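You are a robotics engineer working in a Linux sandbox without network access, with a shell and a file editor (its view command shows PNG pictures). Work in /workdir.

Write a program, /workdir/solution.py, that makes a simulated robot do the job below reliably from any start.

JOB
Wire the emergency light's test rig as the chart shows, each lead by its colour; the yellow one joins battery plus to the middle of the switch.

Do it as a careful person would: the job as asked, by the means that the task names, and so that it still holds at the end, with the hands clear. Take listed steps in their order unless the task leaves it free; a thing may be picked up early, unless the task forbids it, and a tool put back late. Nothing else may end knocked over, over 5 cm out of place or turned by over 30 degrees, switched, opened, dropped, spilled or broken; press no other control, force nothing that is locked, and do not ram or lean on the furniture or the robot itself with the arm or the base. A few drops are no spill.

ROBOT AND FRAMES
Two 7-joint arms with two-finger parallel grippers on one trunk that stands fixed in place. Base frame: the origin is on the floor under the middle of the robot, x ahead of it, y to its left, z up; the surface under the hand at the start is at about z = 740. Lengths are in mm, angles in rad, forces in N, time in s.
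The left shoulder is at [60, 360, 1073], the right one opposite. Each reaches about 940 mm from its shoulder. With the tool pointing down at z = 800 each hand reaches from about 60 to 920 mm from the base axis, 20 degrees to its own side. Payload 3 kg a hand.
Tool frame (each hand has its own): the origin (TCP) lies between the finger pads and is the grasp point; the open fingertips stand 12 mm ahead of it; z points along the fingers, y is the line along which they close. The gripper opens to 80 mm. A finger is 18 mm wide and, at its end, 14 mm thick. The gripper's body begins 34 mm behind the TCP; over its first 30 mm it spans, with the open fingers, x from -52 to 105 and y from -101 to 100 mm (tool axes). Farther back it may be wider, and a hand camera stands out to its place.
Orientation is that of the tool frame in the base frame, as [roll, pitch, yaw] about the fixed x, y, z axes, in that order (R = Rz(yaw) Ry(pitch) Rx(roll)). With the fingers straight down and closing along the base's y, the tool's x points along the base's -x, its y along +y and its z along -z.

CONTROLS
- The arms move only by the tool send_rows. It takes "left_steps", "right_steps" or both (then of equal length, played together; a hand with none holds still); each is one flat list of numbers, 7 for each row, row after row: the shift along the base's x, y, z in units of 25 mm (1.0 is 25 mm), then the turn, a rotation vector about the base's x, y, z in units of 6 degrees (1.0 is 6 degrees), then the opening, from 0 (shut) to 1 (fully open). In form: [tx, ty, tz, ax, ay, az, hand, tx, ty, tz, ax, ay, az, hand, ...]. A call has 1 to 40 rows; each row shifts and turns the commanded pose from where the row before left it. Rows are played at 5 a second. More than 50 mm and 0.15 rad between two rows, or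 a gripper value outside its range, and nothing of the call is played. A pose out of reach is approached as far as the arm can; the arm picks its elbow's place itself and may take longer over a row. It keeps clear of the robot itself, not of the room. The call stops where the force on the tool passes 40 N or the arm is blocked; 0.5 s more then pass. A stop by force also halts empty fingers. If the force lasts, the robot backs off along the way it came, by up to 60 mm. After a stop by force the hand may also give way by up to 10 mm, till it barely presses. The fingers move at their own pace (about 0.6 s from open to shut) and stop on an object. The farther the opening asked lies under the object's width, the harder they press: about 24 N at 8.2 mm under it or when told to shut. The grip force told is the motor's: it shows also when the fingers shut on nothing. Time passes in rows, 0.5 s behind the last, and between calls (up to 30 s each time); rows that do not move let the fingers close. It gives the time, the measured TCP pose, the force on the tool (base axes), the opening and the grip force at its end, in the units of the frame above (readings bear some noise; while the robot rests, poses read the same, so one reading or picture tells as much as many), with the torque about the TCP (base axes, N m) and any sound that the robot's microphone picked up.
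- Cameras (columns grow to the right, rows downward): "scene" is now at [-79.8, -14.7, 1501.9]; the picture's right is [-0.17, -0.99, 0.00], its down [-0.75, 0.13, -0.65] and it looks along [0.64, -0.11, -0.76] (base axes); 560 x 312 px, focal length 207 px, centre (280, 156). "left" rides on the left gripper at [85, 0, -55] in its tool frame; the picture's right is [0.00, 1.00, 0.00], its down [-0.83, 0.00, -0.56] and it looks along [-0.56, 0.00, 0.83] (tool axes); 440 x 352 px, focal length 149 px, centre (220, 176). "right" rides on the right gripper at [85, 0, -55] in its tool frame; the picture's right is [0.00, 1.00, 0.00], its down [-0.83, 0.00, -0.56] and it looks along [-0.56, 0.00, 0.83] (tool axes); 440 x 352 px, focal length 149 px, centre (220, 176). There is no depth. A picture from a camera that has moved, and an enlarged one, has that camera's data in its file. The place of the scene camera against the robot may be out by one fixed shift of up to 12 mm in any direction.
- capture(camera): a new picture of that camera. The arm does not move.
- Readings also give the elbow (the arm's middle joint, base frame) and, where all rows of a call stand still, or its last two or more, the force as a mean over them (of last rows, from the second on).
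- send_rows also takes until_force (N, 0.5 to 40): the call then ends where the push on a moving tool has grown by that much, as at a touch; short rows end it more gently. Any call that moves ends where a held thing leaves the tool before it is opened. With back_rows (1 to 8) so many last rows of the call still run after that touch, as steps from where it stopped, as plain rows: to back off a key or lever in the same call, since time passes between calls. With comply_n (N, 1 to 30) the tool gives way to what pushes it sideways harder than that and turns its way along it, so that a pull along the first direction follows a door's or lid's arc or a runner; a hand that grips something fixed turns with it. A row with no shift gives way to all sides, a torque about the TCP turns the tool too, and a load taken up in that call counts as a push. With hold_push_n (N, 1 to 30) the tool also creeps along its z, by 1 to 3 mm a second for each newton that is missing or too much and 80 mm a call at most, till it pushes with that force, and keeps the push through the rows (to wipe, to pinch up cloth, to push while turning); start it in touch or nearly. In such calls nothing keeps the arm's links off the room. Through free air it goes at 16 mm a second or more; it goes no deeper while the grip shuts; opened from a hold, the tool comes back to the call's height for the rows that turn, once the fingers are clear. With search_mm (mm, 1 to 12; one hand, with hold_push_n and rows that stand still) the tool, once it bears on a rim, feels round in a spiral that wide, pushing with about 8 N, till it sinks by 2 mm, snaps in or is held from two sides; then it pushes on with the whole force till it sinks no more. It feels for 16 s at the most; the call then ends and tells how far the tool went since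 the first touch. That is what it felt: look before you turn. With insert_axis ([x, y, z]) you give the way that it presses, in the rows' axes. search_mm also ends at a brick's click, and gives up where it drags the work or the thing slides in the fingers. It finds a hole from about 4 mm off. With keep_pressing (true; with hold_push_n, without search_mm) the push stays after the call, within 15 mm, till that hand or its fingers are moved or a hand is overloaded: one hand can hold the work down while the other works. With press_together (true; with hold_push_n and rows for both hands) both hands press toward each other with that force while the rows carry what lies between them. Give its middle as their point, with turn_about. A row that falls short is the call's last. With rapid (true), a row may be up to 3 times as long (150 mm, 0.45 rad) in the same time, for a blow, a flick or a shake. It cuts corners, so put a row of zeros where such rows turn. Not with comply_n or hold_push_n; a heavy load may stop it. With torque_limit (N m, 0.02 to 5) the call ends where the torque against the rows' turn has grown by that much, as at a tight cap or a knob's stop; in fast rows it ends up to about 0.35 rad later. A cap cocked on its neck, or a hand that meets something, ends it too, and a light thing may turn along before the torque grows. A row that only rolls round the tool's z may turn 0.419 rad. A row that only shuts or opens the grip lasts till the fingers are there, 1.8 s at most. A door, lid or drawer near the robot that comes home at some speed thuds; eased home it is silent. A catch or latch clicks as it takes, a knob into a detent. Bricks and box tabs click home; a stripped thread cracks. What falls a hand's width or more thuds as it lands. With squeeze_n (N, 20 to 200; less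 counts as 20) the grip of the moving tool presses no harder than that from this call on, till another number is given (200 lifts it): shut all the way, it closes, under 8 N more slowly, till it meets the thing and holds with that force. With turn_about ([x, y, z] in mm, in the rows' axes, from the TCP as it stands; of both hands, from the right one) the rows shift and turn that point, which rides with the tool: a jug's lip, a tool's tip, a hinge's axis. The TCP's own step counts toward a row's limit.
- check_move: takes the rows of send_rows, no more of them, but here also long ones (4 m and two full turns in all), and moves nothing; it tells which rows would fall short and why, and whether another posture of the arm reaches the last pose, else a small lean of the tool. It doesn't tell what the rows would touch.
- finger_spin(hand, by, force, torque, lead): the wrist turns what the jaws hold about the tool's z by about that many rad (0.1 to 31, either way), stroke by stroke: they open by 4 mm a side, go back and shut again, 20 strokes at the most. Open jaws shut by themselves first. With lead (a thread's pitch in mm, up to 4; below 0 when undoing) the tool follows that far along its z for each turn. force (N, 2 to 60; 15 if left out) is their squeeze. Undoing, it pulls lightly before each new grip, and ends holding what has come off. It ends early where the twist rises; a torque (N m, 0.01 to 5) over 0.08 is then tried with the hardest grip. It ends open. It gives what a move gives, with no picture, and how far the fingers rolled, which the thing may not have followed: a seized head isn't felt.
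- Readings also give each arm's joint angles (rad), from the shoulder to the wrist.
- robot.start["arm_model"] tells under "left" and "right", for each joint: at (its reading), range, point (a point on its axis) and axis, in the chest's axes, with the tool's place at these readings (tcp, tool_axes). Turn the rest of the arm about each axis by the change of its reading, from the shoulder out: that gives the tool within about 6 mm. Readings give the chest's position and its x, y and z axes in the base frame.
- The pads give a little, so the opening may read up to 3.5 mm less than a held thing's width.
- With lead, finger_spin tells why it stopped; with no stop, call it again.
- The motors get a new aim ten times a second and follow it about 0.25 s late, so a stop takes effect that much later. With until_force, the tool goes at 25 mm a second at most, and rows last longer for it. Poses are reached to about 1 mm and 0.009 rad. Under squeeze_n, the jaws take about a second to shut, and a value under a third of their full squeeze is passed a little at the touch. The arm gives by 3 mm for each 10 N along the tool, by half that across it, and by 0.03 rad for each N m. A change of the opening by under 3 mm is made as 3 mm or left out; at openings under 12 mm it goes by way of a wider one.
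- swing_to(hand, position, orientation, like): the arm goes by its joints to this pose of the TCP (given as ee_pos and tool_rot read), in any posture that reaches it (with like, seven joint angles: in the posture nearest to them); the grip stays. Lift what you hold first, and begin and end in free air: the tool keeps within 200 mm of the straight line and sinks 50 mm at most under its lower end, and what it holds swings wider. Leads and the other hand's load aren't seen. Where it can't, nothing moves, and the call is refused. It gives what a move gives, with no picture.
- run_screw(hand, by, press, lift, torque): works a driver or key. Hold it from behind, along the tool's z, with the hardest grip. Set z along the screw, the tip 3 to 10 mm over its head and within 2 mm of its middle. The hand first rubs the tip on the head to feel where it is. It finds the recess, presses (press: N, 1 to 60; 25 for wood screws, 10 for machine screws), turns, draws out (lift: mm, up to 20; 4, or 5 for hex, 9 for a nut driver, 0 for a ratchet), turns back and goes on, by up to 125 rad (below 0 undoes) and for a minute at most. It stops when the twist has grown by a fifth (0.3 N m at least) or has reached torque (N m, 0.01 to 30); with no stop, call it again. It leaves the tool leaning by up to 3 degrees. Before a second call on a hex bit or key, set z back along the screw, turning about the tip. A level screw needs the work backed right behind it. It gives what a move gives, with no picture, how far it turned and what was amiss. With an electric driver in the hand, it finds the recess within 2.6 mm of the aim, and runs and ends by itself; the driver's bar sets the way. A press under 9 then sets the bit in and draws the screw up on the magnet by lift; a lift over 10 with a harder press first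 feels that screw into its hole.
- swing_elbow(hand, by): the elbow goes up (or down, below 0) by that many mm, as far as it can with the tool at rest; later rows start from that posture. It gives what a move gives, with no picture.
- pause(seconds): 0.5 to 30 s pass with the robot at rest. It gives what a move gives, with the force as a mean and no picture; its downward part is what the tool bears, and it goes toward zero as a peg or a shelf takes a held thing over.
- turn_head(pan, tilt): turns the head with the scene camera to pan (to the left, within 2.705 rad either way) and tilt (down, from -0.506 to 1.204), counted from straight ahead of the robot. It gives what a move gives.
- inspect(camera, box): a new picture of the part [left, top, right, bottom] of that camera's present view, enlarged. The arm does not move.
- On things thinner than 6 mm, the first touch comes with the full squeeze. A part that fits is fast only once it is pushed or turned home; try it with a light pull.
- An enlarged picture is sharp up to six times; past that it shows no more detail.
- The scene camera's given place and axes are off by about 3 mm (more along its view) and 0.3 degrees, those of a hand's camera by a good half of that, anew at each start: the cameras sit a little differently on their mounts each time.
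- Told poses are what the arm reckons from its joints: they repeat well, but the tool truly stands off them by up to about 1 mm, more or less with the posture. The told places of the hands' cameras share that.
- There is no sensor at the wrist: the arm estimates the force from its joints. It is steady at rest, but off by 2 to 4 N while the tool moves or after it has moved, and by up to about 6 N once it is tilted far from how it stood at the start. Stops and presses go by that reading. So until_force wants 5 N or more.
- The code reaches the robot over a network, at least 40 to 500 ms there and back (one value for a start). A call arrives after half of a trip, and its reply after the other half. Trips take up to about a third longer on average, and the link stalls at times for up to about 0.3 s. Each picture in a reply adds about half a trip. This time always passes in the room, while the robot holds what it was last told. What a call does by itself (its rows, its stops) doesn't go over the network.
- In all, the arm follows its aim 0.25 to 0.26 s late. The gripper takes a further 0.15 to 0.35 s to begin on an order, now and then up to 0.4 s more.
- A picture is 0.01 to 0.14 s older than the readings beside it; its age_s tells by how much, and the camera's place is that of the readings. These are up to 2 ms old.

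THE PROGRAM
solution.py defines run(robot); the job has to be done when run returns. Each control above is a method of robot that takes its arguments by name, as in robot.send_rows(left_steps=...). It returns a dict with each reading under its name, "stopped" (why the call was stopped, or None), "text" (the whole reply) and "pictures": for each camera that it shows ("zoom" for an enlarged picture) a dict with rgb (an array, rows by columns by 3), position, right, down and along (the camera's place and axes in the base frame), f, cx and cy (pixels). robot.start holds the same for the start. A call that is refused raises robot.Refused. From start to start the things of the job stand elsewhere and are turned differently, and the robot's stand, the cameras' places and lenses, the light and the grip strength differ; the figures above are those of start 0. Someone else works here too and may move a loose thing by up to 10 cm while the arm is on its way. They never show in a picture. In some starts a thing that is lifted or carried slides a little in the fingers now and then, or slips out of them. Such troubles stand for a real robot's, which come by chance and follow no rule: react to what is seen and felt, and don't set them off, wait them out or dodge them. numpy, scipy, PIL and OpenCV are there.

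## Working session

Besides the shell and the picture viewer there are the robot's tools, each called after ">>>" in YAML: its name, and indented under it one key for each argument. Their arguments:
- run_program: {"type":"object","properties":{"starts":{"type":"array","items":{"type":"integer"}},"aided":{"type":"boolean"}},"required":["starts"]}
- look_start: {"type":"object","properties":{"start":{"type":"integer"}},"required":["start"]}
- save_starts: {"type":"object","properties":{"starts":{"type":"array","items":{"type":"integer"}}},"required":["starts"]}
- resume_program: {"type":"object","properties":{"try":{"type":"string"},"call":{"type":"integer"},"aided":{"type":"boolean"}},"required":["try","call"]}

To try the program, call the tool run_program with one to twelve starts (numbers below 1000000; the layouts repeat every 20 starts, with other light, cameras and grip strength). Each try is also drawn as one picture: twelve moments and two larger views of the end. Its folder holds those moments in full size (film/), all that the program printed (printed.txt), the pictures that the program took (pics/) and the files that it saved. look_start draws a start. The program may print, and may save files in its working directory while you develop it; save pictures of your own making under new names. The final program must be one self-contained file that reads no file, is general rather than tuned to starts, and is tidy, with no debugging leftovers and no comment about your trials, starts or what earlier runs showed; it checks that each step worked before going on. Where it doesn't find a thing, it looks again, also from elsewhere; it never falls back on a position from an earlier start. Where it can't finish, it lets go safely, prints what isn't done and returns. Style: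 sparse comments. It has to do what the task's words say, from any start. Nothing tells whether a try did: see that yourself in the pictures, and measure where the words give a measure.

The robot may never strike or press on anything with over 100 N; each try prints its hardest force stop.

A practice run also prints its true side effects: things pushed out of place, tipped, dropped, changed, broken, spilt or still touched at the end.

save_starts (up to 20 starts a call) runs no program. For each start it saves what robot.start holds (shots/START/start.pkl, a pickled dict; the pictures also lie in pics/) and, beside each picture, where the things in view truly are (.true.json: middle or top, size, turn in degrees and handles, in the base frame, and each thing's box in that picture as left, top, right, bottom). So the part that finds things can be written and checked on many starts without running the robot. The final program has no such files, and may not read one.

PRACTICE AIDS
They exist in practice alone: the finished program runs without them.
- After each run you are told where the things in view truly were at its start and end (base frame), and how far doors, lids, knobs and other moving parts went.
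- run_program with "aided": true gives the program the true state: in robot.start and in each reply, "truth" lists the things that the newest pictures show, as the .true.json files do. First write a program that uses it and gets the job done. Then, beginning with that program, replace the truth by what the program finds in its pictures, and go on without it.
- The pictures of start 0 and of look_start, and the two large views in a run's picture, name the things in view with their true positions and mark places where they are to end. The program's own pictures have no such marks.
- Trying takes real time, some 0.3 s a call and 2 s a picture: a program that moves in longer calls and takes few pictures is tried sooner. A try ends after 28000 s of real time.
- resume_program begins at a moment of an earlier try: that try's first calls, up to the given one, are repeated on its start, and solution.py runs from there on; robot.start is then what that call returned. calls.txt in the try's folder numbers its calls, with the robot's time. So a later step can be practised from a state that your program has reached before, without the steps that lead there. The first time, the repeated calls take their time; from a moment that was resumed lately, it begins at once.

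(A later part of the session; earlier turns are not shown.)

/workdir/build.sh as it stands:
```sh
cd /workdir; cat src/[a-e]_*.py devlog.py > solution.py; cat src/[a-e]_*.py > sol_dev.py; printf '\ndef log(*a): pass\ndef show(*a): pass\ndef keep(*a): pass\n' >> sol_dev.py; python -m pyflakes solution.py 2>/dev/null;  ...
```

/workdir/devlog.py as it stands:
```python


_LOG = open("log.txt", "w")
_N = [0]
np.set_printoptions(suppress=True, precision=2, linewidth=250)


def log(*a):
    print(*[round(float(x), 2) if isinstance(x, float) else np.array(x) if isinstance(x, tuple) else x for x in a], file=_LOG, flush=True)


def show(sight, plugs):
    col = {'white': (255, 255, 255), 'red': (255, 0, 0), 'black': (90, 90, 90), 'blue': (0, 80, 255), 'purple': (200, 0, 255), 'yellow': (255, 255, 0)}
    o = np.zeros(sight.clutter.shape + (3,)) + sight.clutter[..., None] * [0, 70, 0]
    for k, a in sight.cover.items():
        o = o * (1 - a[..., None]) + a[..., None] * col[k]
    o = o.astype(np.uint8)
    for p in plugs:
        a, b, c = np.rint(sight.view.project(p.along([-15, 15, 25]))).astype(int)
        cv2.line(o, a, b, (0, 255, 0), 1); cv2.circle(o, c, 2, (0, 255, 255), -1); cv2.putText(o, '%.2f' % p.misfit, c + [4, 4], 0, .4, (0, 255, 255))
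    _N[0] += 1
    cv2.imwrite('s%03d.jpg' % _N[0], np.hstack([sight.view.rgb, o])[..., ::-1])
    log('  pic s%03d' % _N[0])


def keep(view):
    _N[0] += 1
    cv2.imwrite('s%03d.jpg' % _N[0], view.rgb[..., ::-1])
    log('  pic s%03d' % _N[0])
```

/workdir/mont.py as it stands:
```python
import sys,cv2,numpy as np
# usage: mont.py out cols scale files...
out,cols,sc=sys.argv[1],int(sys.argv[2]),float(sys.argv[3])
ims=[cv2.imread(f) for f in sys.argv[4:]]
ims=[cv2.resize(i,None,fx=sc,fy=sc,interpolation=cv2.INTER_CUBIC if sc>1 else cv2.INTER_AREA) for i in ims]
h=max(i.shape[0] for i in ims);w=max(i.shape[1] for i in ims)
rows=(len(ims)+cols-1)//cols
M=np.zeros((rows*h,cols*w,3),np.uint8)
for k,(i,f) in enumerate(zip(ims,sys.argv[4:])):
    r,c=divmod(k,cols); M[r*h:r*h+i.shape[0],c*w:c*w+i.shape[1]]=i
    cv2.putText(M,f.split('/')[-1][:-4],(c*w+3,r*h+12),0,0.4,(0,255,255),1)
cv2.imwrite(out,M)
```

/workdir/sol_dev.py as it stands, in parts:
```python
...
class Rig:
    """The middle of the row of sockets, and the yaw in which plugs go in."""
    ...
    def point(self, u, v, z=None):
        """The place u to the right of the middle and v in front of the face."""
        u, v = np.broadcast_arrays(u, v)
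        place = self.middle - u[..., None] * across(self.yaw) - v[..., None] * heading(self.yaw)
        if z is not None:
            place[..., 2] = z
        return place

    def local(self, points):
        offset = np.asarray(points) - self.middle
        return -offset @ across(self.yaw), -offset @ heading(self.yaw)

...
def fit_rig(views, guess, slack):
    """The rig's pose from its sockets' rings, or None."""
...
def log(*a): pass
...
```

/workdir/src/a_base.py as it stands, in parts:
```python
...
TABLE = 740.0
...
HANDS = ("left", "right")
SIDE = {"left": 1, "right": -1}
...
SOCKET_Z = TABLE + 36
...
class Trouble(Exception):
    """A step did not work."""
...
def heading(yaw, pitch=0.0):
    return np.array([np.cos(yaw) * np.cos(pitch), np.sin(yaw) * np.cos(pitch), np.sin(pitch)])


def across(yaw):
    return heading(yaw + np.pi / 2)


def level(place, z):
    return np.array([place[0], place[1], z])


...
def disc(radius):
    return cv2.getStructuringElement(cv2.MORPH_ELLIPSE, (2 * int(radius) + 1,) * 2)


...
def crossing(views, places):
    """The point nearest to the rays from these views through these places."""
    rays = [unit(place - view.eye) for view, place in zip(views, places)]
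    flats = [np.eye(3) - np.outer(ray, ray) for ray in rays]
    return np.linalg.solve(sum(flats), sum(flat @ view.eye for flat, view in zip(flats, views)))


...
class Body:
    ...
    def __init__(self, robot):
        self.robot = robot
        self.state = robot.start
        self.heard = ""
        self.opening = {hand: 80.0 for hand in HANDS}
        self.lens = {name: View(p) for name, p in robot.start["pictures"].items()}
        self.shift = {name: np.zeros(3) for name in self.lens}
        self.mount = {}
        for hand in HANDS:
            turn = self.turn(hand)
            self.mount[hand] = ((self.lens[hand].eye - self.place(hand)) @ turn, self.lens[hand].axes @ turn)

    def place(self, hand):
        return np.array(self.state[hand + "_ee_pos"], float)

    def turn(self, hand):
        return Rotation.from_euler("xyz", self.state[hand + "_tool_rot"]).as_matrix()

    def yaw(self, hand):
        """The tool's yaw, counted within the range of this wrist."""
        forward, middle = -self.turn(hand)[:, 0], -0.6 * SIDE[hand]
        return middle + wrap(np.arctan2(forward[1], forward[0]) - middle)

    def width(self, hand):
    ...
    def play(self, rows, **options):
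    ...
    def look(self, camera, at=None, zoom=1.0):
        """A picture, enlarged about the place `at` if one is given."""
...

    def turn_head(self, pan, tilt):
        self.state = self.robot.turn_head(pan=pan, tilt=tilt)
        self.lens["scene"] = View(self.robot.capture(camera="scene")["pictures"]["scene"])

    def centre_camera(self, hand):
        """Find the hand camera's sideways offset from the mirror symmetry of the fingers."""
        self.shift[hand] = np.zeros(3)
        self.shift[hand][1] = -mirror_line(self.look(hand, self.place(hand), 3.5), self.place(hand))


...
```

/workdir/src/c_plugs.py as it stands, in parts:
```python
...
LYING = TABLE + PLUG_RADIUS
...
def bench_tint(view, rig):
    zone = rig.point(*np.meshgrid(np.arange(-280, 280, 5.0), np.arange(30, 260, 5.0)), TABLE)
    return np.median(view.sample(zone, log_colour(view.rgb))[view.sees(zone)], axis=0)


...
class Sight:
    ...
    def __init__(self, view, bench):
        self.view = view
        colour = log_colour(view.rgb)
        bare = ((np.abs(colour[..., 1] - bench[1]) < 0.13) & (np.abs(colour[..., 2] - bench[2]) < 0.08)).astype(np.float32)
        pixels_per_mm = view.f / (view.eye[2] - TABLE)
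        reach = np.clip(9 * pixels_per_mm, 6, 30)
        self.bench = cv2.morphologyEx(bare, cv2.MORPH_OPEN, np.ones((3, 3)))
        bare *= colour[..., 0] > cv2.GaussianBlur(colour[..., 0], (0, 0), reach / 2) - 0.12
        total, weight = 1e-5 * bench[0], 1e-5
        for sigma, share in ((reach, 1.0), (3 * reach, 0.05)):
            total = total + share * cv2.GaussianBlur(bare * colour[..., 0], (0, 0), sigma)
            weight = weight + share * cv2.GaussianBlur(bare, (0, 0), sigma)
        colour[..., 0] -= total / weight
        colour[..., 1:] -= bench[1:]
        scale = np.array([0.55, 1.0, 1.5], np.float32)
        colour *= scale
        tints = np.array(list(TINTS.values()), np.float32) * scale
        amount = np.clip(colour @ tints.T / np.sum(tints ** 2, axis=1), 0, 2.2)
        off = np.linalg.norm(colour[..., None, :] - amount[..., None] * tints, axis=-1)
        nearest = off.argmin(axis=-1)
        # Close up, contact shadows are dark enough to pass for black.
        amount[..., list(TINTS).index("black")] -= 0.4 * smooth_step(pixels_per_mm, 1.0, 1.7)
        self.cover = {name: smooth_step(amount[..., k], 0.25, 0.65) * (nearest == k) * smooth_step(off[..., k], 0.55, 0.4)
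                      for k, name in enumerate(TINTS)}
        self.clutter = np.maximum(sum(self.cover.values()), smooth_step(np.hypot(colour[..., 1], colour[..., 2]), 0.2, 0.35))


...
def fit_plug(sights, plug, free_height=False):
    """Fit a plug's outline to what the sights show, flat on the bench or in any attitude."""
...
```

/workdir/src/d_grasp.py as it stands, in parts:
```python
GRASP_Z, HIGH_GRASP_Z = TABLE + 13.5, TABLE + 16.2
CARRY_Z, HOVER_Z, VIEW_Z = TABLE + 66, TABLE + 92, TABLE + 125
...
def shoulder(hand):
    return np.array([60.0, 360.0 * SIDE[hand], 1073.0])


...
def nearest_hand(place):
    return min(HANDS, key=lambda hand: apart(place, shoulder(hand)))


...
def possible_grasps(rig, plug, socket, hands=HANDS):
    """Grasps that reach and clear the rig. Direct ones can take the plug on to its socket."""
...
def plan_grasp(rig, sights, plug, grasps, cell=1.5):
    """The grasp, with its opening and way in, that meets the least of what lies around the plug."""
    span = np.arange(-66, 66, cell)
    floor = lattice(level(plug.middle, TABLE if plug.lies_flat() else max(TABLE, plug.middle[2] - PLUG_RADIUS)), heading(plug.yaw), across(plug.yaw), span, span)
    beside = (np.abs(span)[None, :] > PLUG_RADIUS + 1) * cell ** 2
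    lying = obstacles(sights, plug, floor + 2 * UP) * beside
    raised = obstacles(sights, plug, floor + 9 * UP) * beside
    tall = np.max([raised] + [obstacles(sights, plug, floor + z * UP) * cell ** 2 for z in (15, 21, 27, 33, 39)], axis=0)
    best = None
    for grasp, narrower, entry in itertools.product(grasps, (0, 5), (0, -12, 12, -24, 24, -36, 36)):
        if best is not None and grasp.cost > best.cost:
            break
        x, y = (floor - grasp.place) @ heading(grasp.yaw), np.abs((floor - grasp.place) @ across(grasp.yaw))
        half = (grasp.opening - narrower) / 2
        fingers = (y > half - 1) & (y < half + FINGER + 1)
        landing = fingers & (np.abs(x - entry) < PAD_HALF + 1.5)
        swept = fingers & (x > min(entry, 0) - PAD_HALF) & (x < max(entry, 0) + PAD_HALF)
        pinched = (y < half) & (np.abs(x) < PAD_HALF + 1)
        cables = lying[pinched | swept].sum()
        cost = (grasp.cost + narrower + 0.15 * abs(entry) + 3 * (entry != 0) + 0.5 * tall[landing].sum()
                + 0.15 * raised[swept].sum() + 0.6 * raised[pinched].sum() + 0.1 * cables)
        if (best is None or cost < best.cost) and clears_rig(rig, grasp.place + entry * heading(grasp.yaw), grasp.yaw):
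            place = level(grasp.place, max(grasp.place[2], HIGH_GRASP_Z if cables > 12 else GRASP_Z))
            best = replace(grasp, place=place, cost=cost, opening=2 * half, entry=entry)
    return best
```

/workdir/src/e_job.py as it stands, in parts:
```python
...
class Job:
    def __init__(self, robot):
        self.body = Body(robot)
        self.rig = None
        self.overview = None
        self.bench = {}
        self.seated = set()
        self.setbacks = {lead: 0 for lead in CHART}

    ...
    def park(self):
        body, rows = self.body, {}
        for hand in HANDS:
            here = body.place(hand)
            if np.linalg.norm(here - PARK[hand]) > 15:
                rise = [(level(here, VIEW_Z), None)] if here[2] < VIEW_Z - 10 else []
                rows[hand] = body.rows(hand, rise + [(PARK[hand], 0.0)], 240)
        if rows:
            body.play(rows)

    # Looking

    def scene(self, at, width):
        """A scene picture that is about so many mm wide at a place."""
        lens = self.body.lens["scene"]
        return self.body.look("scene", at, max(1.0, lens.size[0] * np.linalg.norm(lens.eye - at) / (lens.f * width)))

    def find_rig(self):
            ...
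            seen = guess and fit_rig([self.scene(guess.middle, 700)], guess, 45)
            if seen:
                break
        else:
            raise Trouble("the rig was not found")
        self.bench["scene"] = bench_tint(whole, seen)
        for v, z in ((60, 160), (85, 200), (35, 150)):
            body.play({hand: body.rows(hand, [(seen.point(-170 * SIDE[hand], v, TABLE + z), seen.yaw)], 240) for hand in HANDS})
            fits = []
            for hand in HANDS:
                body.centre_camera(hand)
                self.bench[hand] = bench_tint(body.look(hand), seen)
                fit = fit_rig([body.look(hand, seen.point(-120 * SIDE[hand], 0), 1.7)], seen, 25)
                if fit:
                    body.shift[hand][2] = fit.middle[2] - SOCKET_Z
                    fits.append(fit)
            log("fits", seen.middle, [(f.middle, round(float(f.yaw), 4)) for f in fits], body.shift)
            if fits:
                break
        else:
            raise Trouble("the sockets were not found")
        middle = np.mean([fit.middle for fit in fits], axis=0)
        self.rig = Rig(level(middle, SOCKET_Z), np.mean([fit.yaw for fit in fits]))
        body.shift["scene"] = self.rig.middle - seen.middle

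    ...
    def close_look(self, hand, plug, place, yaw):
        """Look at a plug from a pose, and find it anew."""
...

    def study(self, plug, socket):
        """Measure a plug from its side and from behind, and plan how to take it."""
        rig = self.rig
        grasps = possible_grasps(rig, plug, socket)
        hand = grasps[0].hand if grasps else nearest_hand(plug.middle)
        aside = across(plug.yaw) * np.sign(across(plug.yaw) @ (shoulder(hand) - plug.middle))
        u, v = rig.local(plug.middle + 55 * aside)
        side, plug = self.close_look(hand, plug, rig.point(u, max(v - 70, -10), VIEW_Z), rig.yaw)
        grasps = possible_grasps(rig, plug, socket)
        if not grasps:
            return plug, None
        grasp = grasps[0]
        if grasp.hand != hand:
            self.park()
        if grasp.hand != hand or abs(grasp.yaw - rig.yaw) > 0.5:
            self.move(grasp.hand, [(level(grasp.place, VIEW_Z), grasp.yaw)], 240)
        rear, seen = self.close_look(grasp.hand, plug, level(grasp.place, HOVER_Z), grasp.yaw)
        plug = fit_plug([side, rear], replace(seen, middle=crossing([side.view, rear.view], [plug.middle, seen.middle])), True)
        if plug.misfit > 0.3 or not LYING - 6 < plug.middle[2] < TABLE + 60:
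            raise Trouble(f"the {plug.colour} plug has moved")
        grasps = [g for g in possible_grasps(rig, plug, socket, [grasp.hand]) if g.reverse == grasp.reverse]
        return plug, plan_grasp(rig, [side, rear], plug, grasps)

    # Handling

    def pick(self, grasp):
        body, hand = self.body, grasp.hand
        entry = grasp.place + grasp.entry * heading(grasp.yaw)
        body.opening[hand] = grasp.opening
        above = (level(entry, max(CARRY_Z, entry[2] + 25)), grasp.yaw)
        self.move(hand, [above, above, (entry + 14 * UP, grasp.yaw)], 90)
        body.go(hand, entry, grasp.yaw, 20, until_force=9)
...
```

View /workdir/runs/010_start22/film.png

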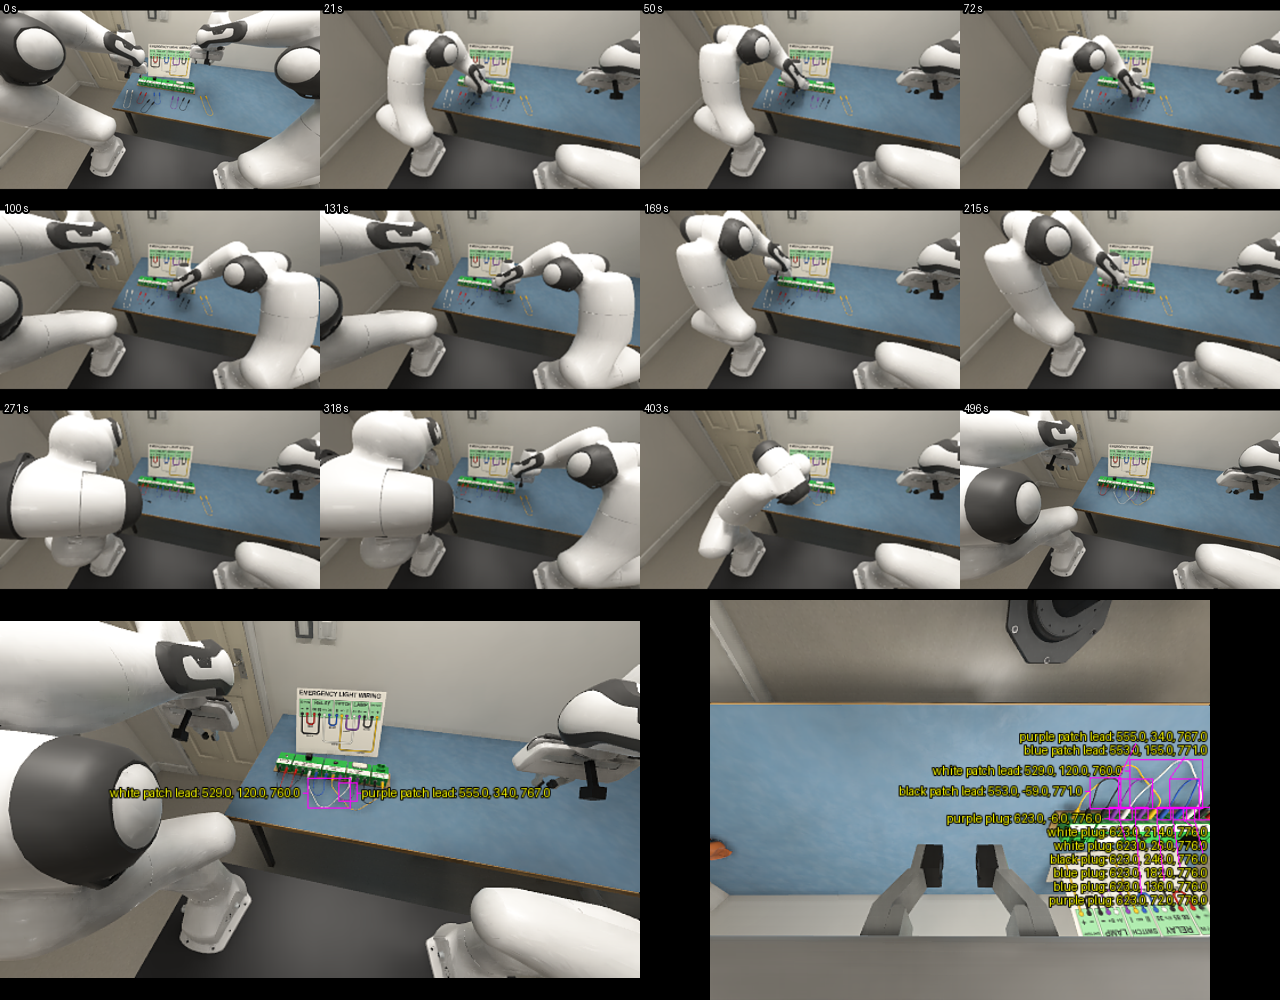

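```bash
cd /workdir && grep -A9 "^== 234.7\|^== 405.5\|^== 133.8" runs/010_start22/log.txt | grep "pic\|==\|shut\|down"; python mont.py pics/m.png 2 0.9 $(grep -A3 "^== 234.7\|^== 405.5\|^== 133.8\|^== 468" runs/010_start22/log.txt | grep pic | awk '{print "runs/010_start22/"$2".jpg"}') $(ls runs/010_start22/s*.jpg | tail -2)
```

```text
== 133.8 black 12 [230.24  87.6 ] yaw -0.88
  pic s022
  pic s023
down [ 547.1 -104.1  755.5] [0.4 0.4 0. ] 23.7
shut [ 547.2 -104.   755.7] [1.9 1.1 0.9] 10.8
  pic s024
== 234.7 black 3 [-100.65  171.12] yaw -1.84
  pic s038
  pic s039
down [467.8 225.4 760.4] [-0.3  1.8  1.7] 23.7
shut [468.8 224.7 763.1] [0.  0.4 5.8] 0.0
TROUBLE the fingers did not shut on a plug alone
  pic s040
== 252.5 black 3 [-101.14  170.4 ] yaw -1.82
== 405.5 black 3 [-119.83  115.65] yaw -0.69
  pic s058
  pic s059
down [522.4 239.9 756. ] [0.4 1.3 0.9] 24.4
shut [522.4 239.9 756. ] [0.4 1.3 0.8] 10.8
  pic s060
```

View /workdir/pics/m.png

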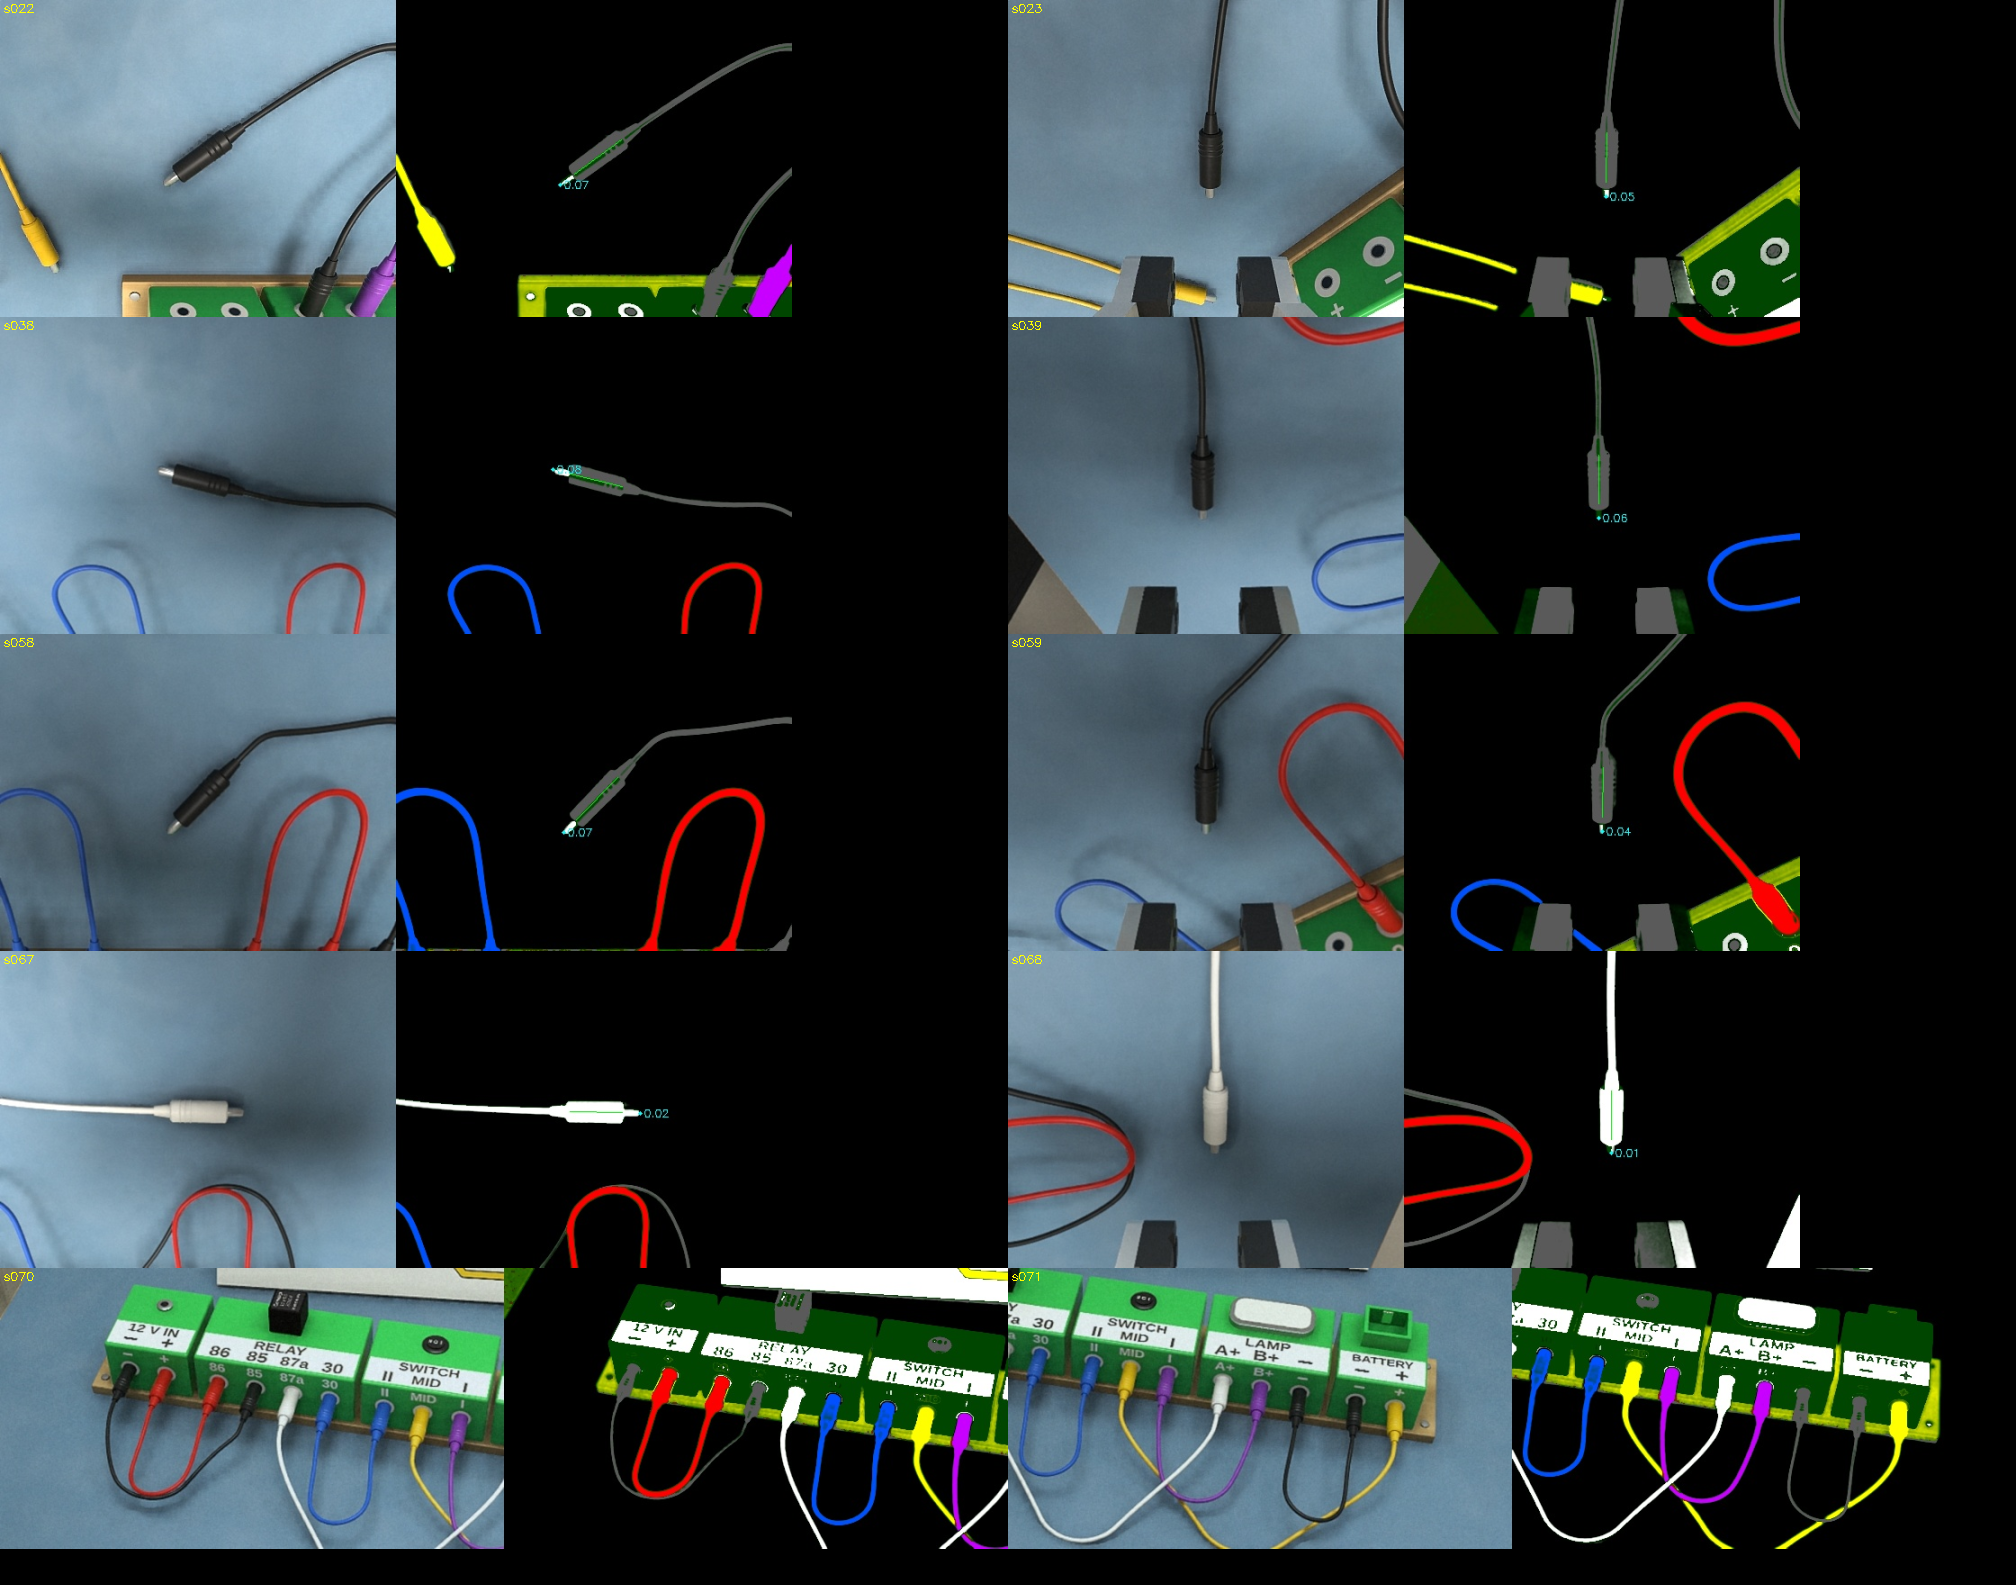

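```bash
cd /workdir && python - <<'E'
s=open('src/e_job.py').read()
a=s.index('    def study('); b=s.index('    # Handling')
s=s[:a]+'''    def study(self, plug, socket):
        """Measure a plug from its side and from behind, at the yaw of the grasp, and plan how to take it."""
        rig, last = self.rig, None
        for _ in range(3):
            grasps = possible_grasps(rig, plug, socket)
            hand, yaw = (grasps[0].hand, grasps[0].yaw) if grasps else (nearest_hand(plug.middle), rig.yaw)
            if last and hand == last[0] and abs(yaw - last[1]) < 0.35:
                break
            if last and hand != last[0]:
                self.park()
            aside = across(yaw) * np.sign(across(yaw) @ (shoulder(hand) - plug.middle))
            u, v = rig.local(plug.middle + 55 * aside + 60 * heading(yaw))
            side, plug = self.close_look(hand, plug, rig.point(u, max(v, 40 * abs(np.sin(yaw - rig.yaw)) - 10), VIEW_Z), yaw)
            last = (hand, yaw)
        if not grasps:
            return plug, None
        rear, seen = self.close_look(hand, plug, level(plug.middle, HOVER_Z), yaw)
        plug = fit_plug([side, rear], replace(seen, middle=crossing([side.view, rear.view], [plug.middle, seen.middle])), True)
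        if plug.misfit > 0.3 or not LYING - 6 < plug.middle[2] < TABLE + 60:
            raise Trouble(f"the {plug.colour} plug has moved")
        grasps = [g for g in possible_grasps(rig, plug, socket, [hand]) if abs(g.yaw - yaw) < 1.2]
        return plug, plan_grasp(rig, [side, rear], plug, grasps)

'''+s[b:]
s=s.replace('''        if rows:
            body.play(rows)
''','''        if rows:
            body.play(rows)
        for hand in rows:
            joints, elbow = body.state[hand + "_joint angles"], np.array(body.state[hand + "_elbow"])
            first_joints, first_elbow = self.posture.setdefault(hand, (joints, elbow))
            if np.linalg.norm(elbow - first_elbow) > 70:
                body.take_posture(hand, first_joints)
                log("posture", elbow, first_elbow, body.state[hand + "_elbow"])
''')
s=s.replace('''        self.bench = {}
''','''        self.bench = {}
        self.posture = {}
''')
a=s.index('            fits = []'); b=s.index('        body.shift["scene"]')
s=s[:a]+'''            for hand in HANDS:
                body.centre_camera(hand)
                self.bench[hand] = bench_tint(body.look(hand), seen)
            fits = {hand: fit_rig([body.look(hand, seen.point(-120 * SIDE[hand], 0), 1.7)], seen, 25) for hand in HANDS}
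            fits = {hand: fit for hand, fit in fits.items() if fit}
            if fits:
                break
        else:
            raise Trouble("the sockets were not found")
        middle = np.mean([fit.middle for fit in fits.values()], axis=0)
        self.rig = Rig(level(middle, SOCKET_Z), np.mean([fit.yaw for fit in fits.values()]))
        for hand, fit in fits.items():
            body.shift[hand][[0, 2]] = ((self.rig.middle - fit.middle) @ body.turn(hand))[[0, 2]]
        log("fits", self.rig.middle, body.shift)
'''+s[b:]
open('src/e_job.py','w').write(s)

s=open('src/a_base.py').read()
s=s.replace('''    def turn_head(''','''    def take_posture(self, hand, joints):
        try:
            self.state = self.robot.swing_to(hand=hand, position=list(self.state[hand + "_ee_pos"]),
                                             orientation=list(self.state[hand + "_tool_rot"]), like=list(joints))
        except self.robot.Refused:
            pass

    def turn_head(''')
open('src/a_base.py','w').write(s)

s=open('src/d_grasp.py').read()
s=s.replace("TABLE + 13.5, TABLE + 16.2","TABLE + 14.2, TABLE + 16.2").replace("PLUG_RADIUS + 1) * cell","PLUG_RADIUS + 2) * cell")
open('src/d_grasp.py','w').write(s)
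s=open('src/c_plugs.py').read()
s=s.replace('''        self.clutter = np''','''        self.cover["black"] = cv2.morphologyEx(self.cover["black"], cv2.MORPH_CLOSE, disc(2 * pixels_per_mm))
        self.clutter = np''')
open('src/c_plugs.py','w').write(s)
E
sh build.sh
cat > rep.py <<'E'
import sys,glob,re
# usage: rep.py runprefix  -> short report of each try
for d in sorted(glob.glob(f'runs/{sys.argv[1]}_*')):
    try: L=open(d+'/log.txt').read().split('\n')
    except Exception: print(d,'no log'); continue
    end=[l for l in L if l.startswith('END')]
    print(d,end[0] if end else 'NO END', open(d+'/printed.txt').read()[-300:].strip())
    cur=''
    for l in L:
        if l.startswith('=='): cur=' '.join(l.split()[1:4])
        if l.startswith(('TROUBLE','NOT','lay','rake','pushed','posture')) or (l.startswith('   *') and 'it sank' not in l and 'changed by' not in l) or 'pop' in l or 'thud' in l: print('    ',cur,'|',l.strip()[:130])
        if l.startswith('plug'):
            x=re.findall(r'-?\d+\.?\d*',l); z,p,m=float(x[2]),float(x[4]),float(x[5])
            if abs(z-746)>3 or abs(p)>0.1 or m>0.1: print('    ',cur,'|',l)
        if l.startswith('grasp') and (not l.endswith('entry 0') or float(l.split('cost')[1].split()[0])%500>75): print('    ',cur,'|',l)
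        if l.startswith('ring 0'): print('    ',cur,'|',l)
E
```

```text
(no output)
```

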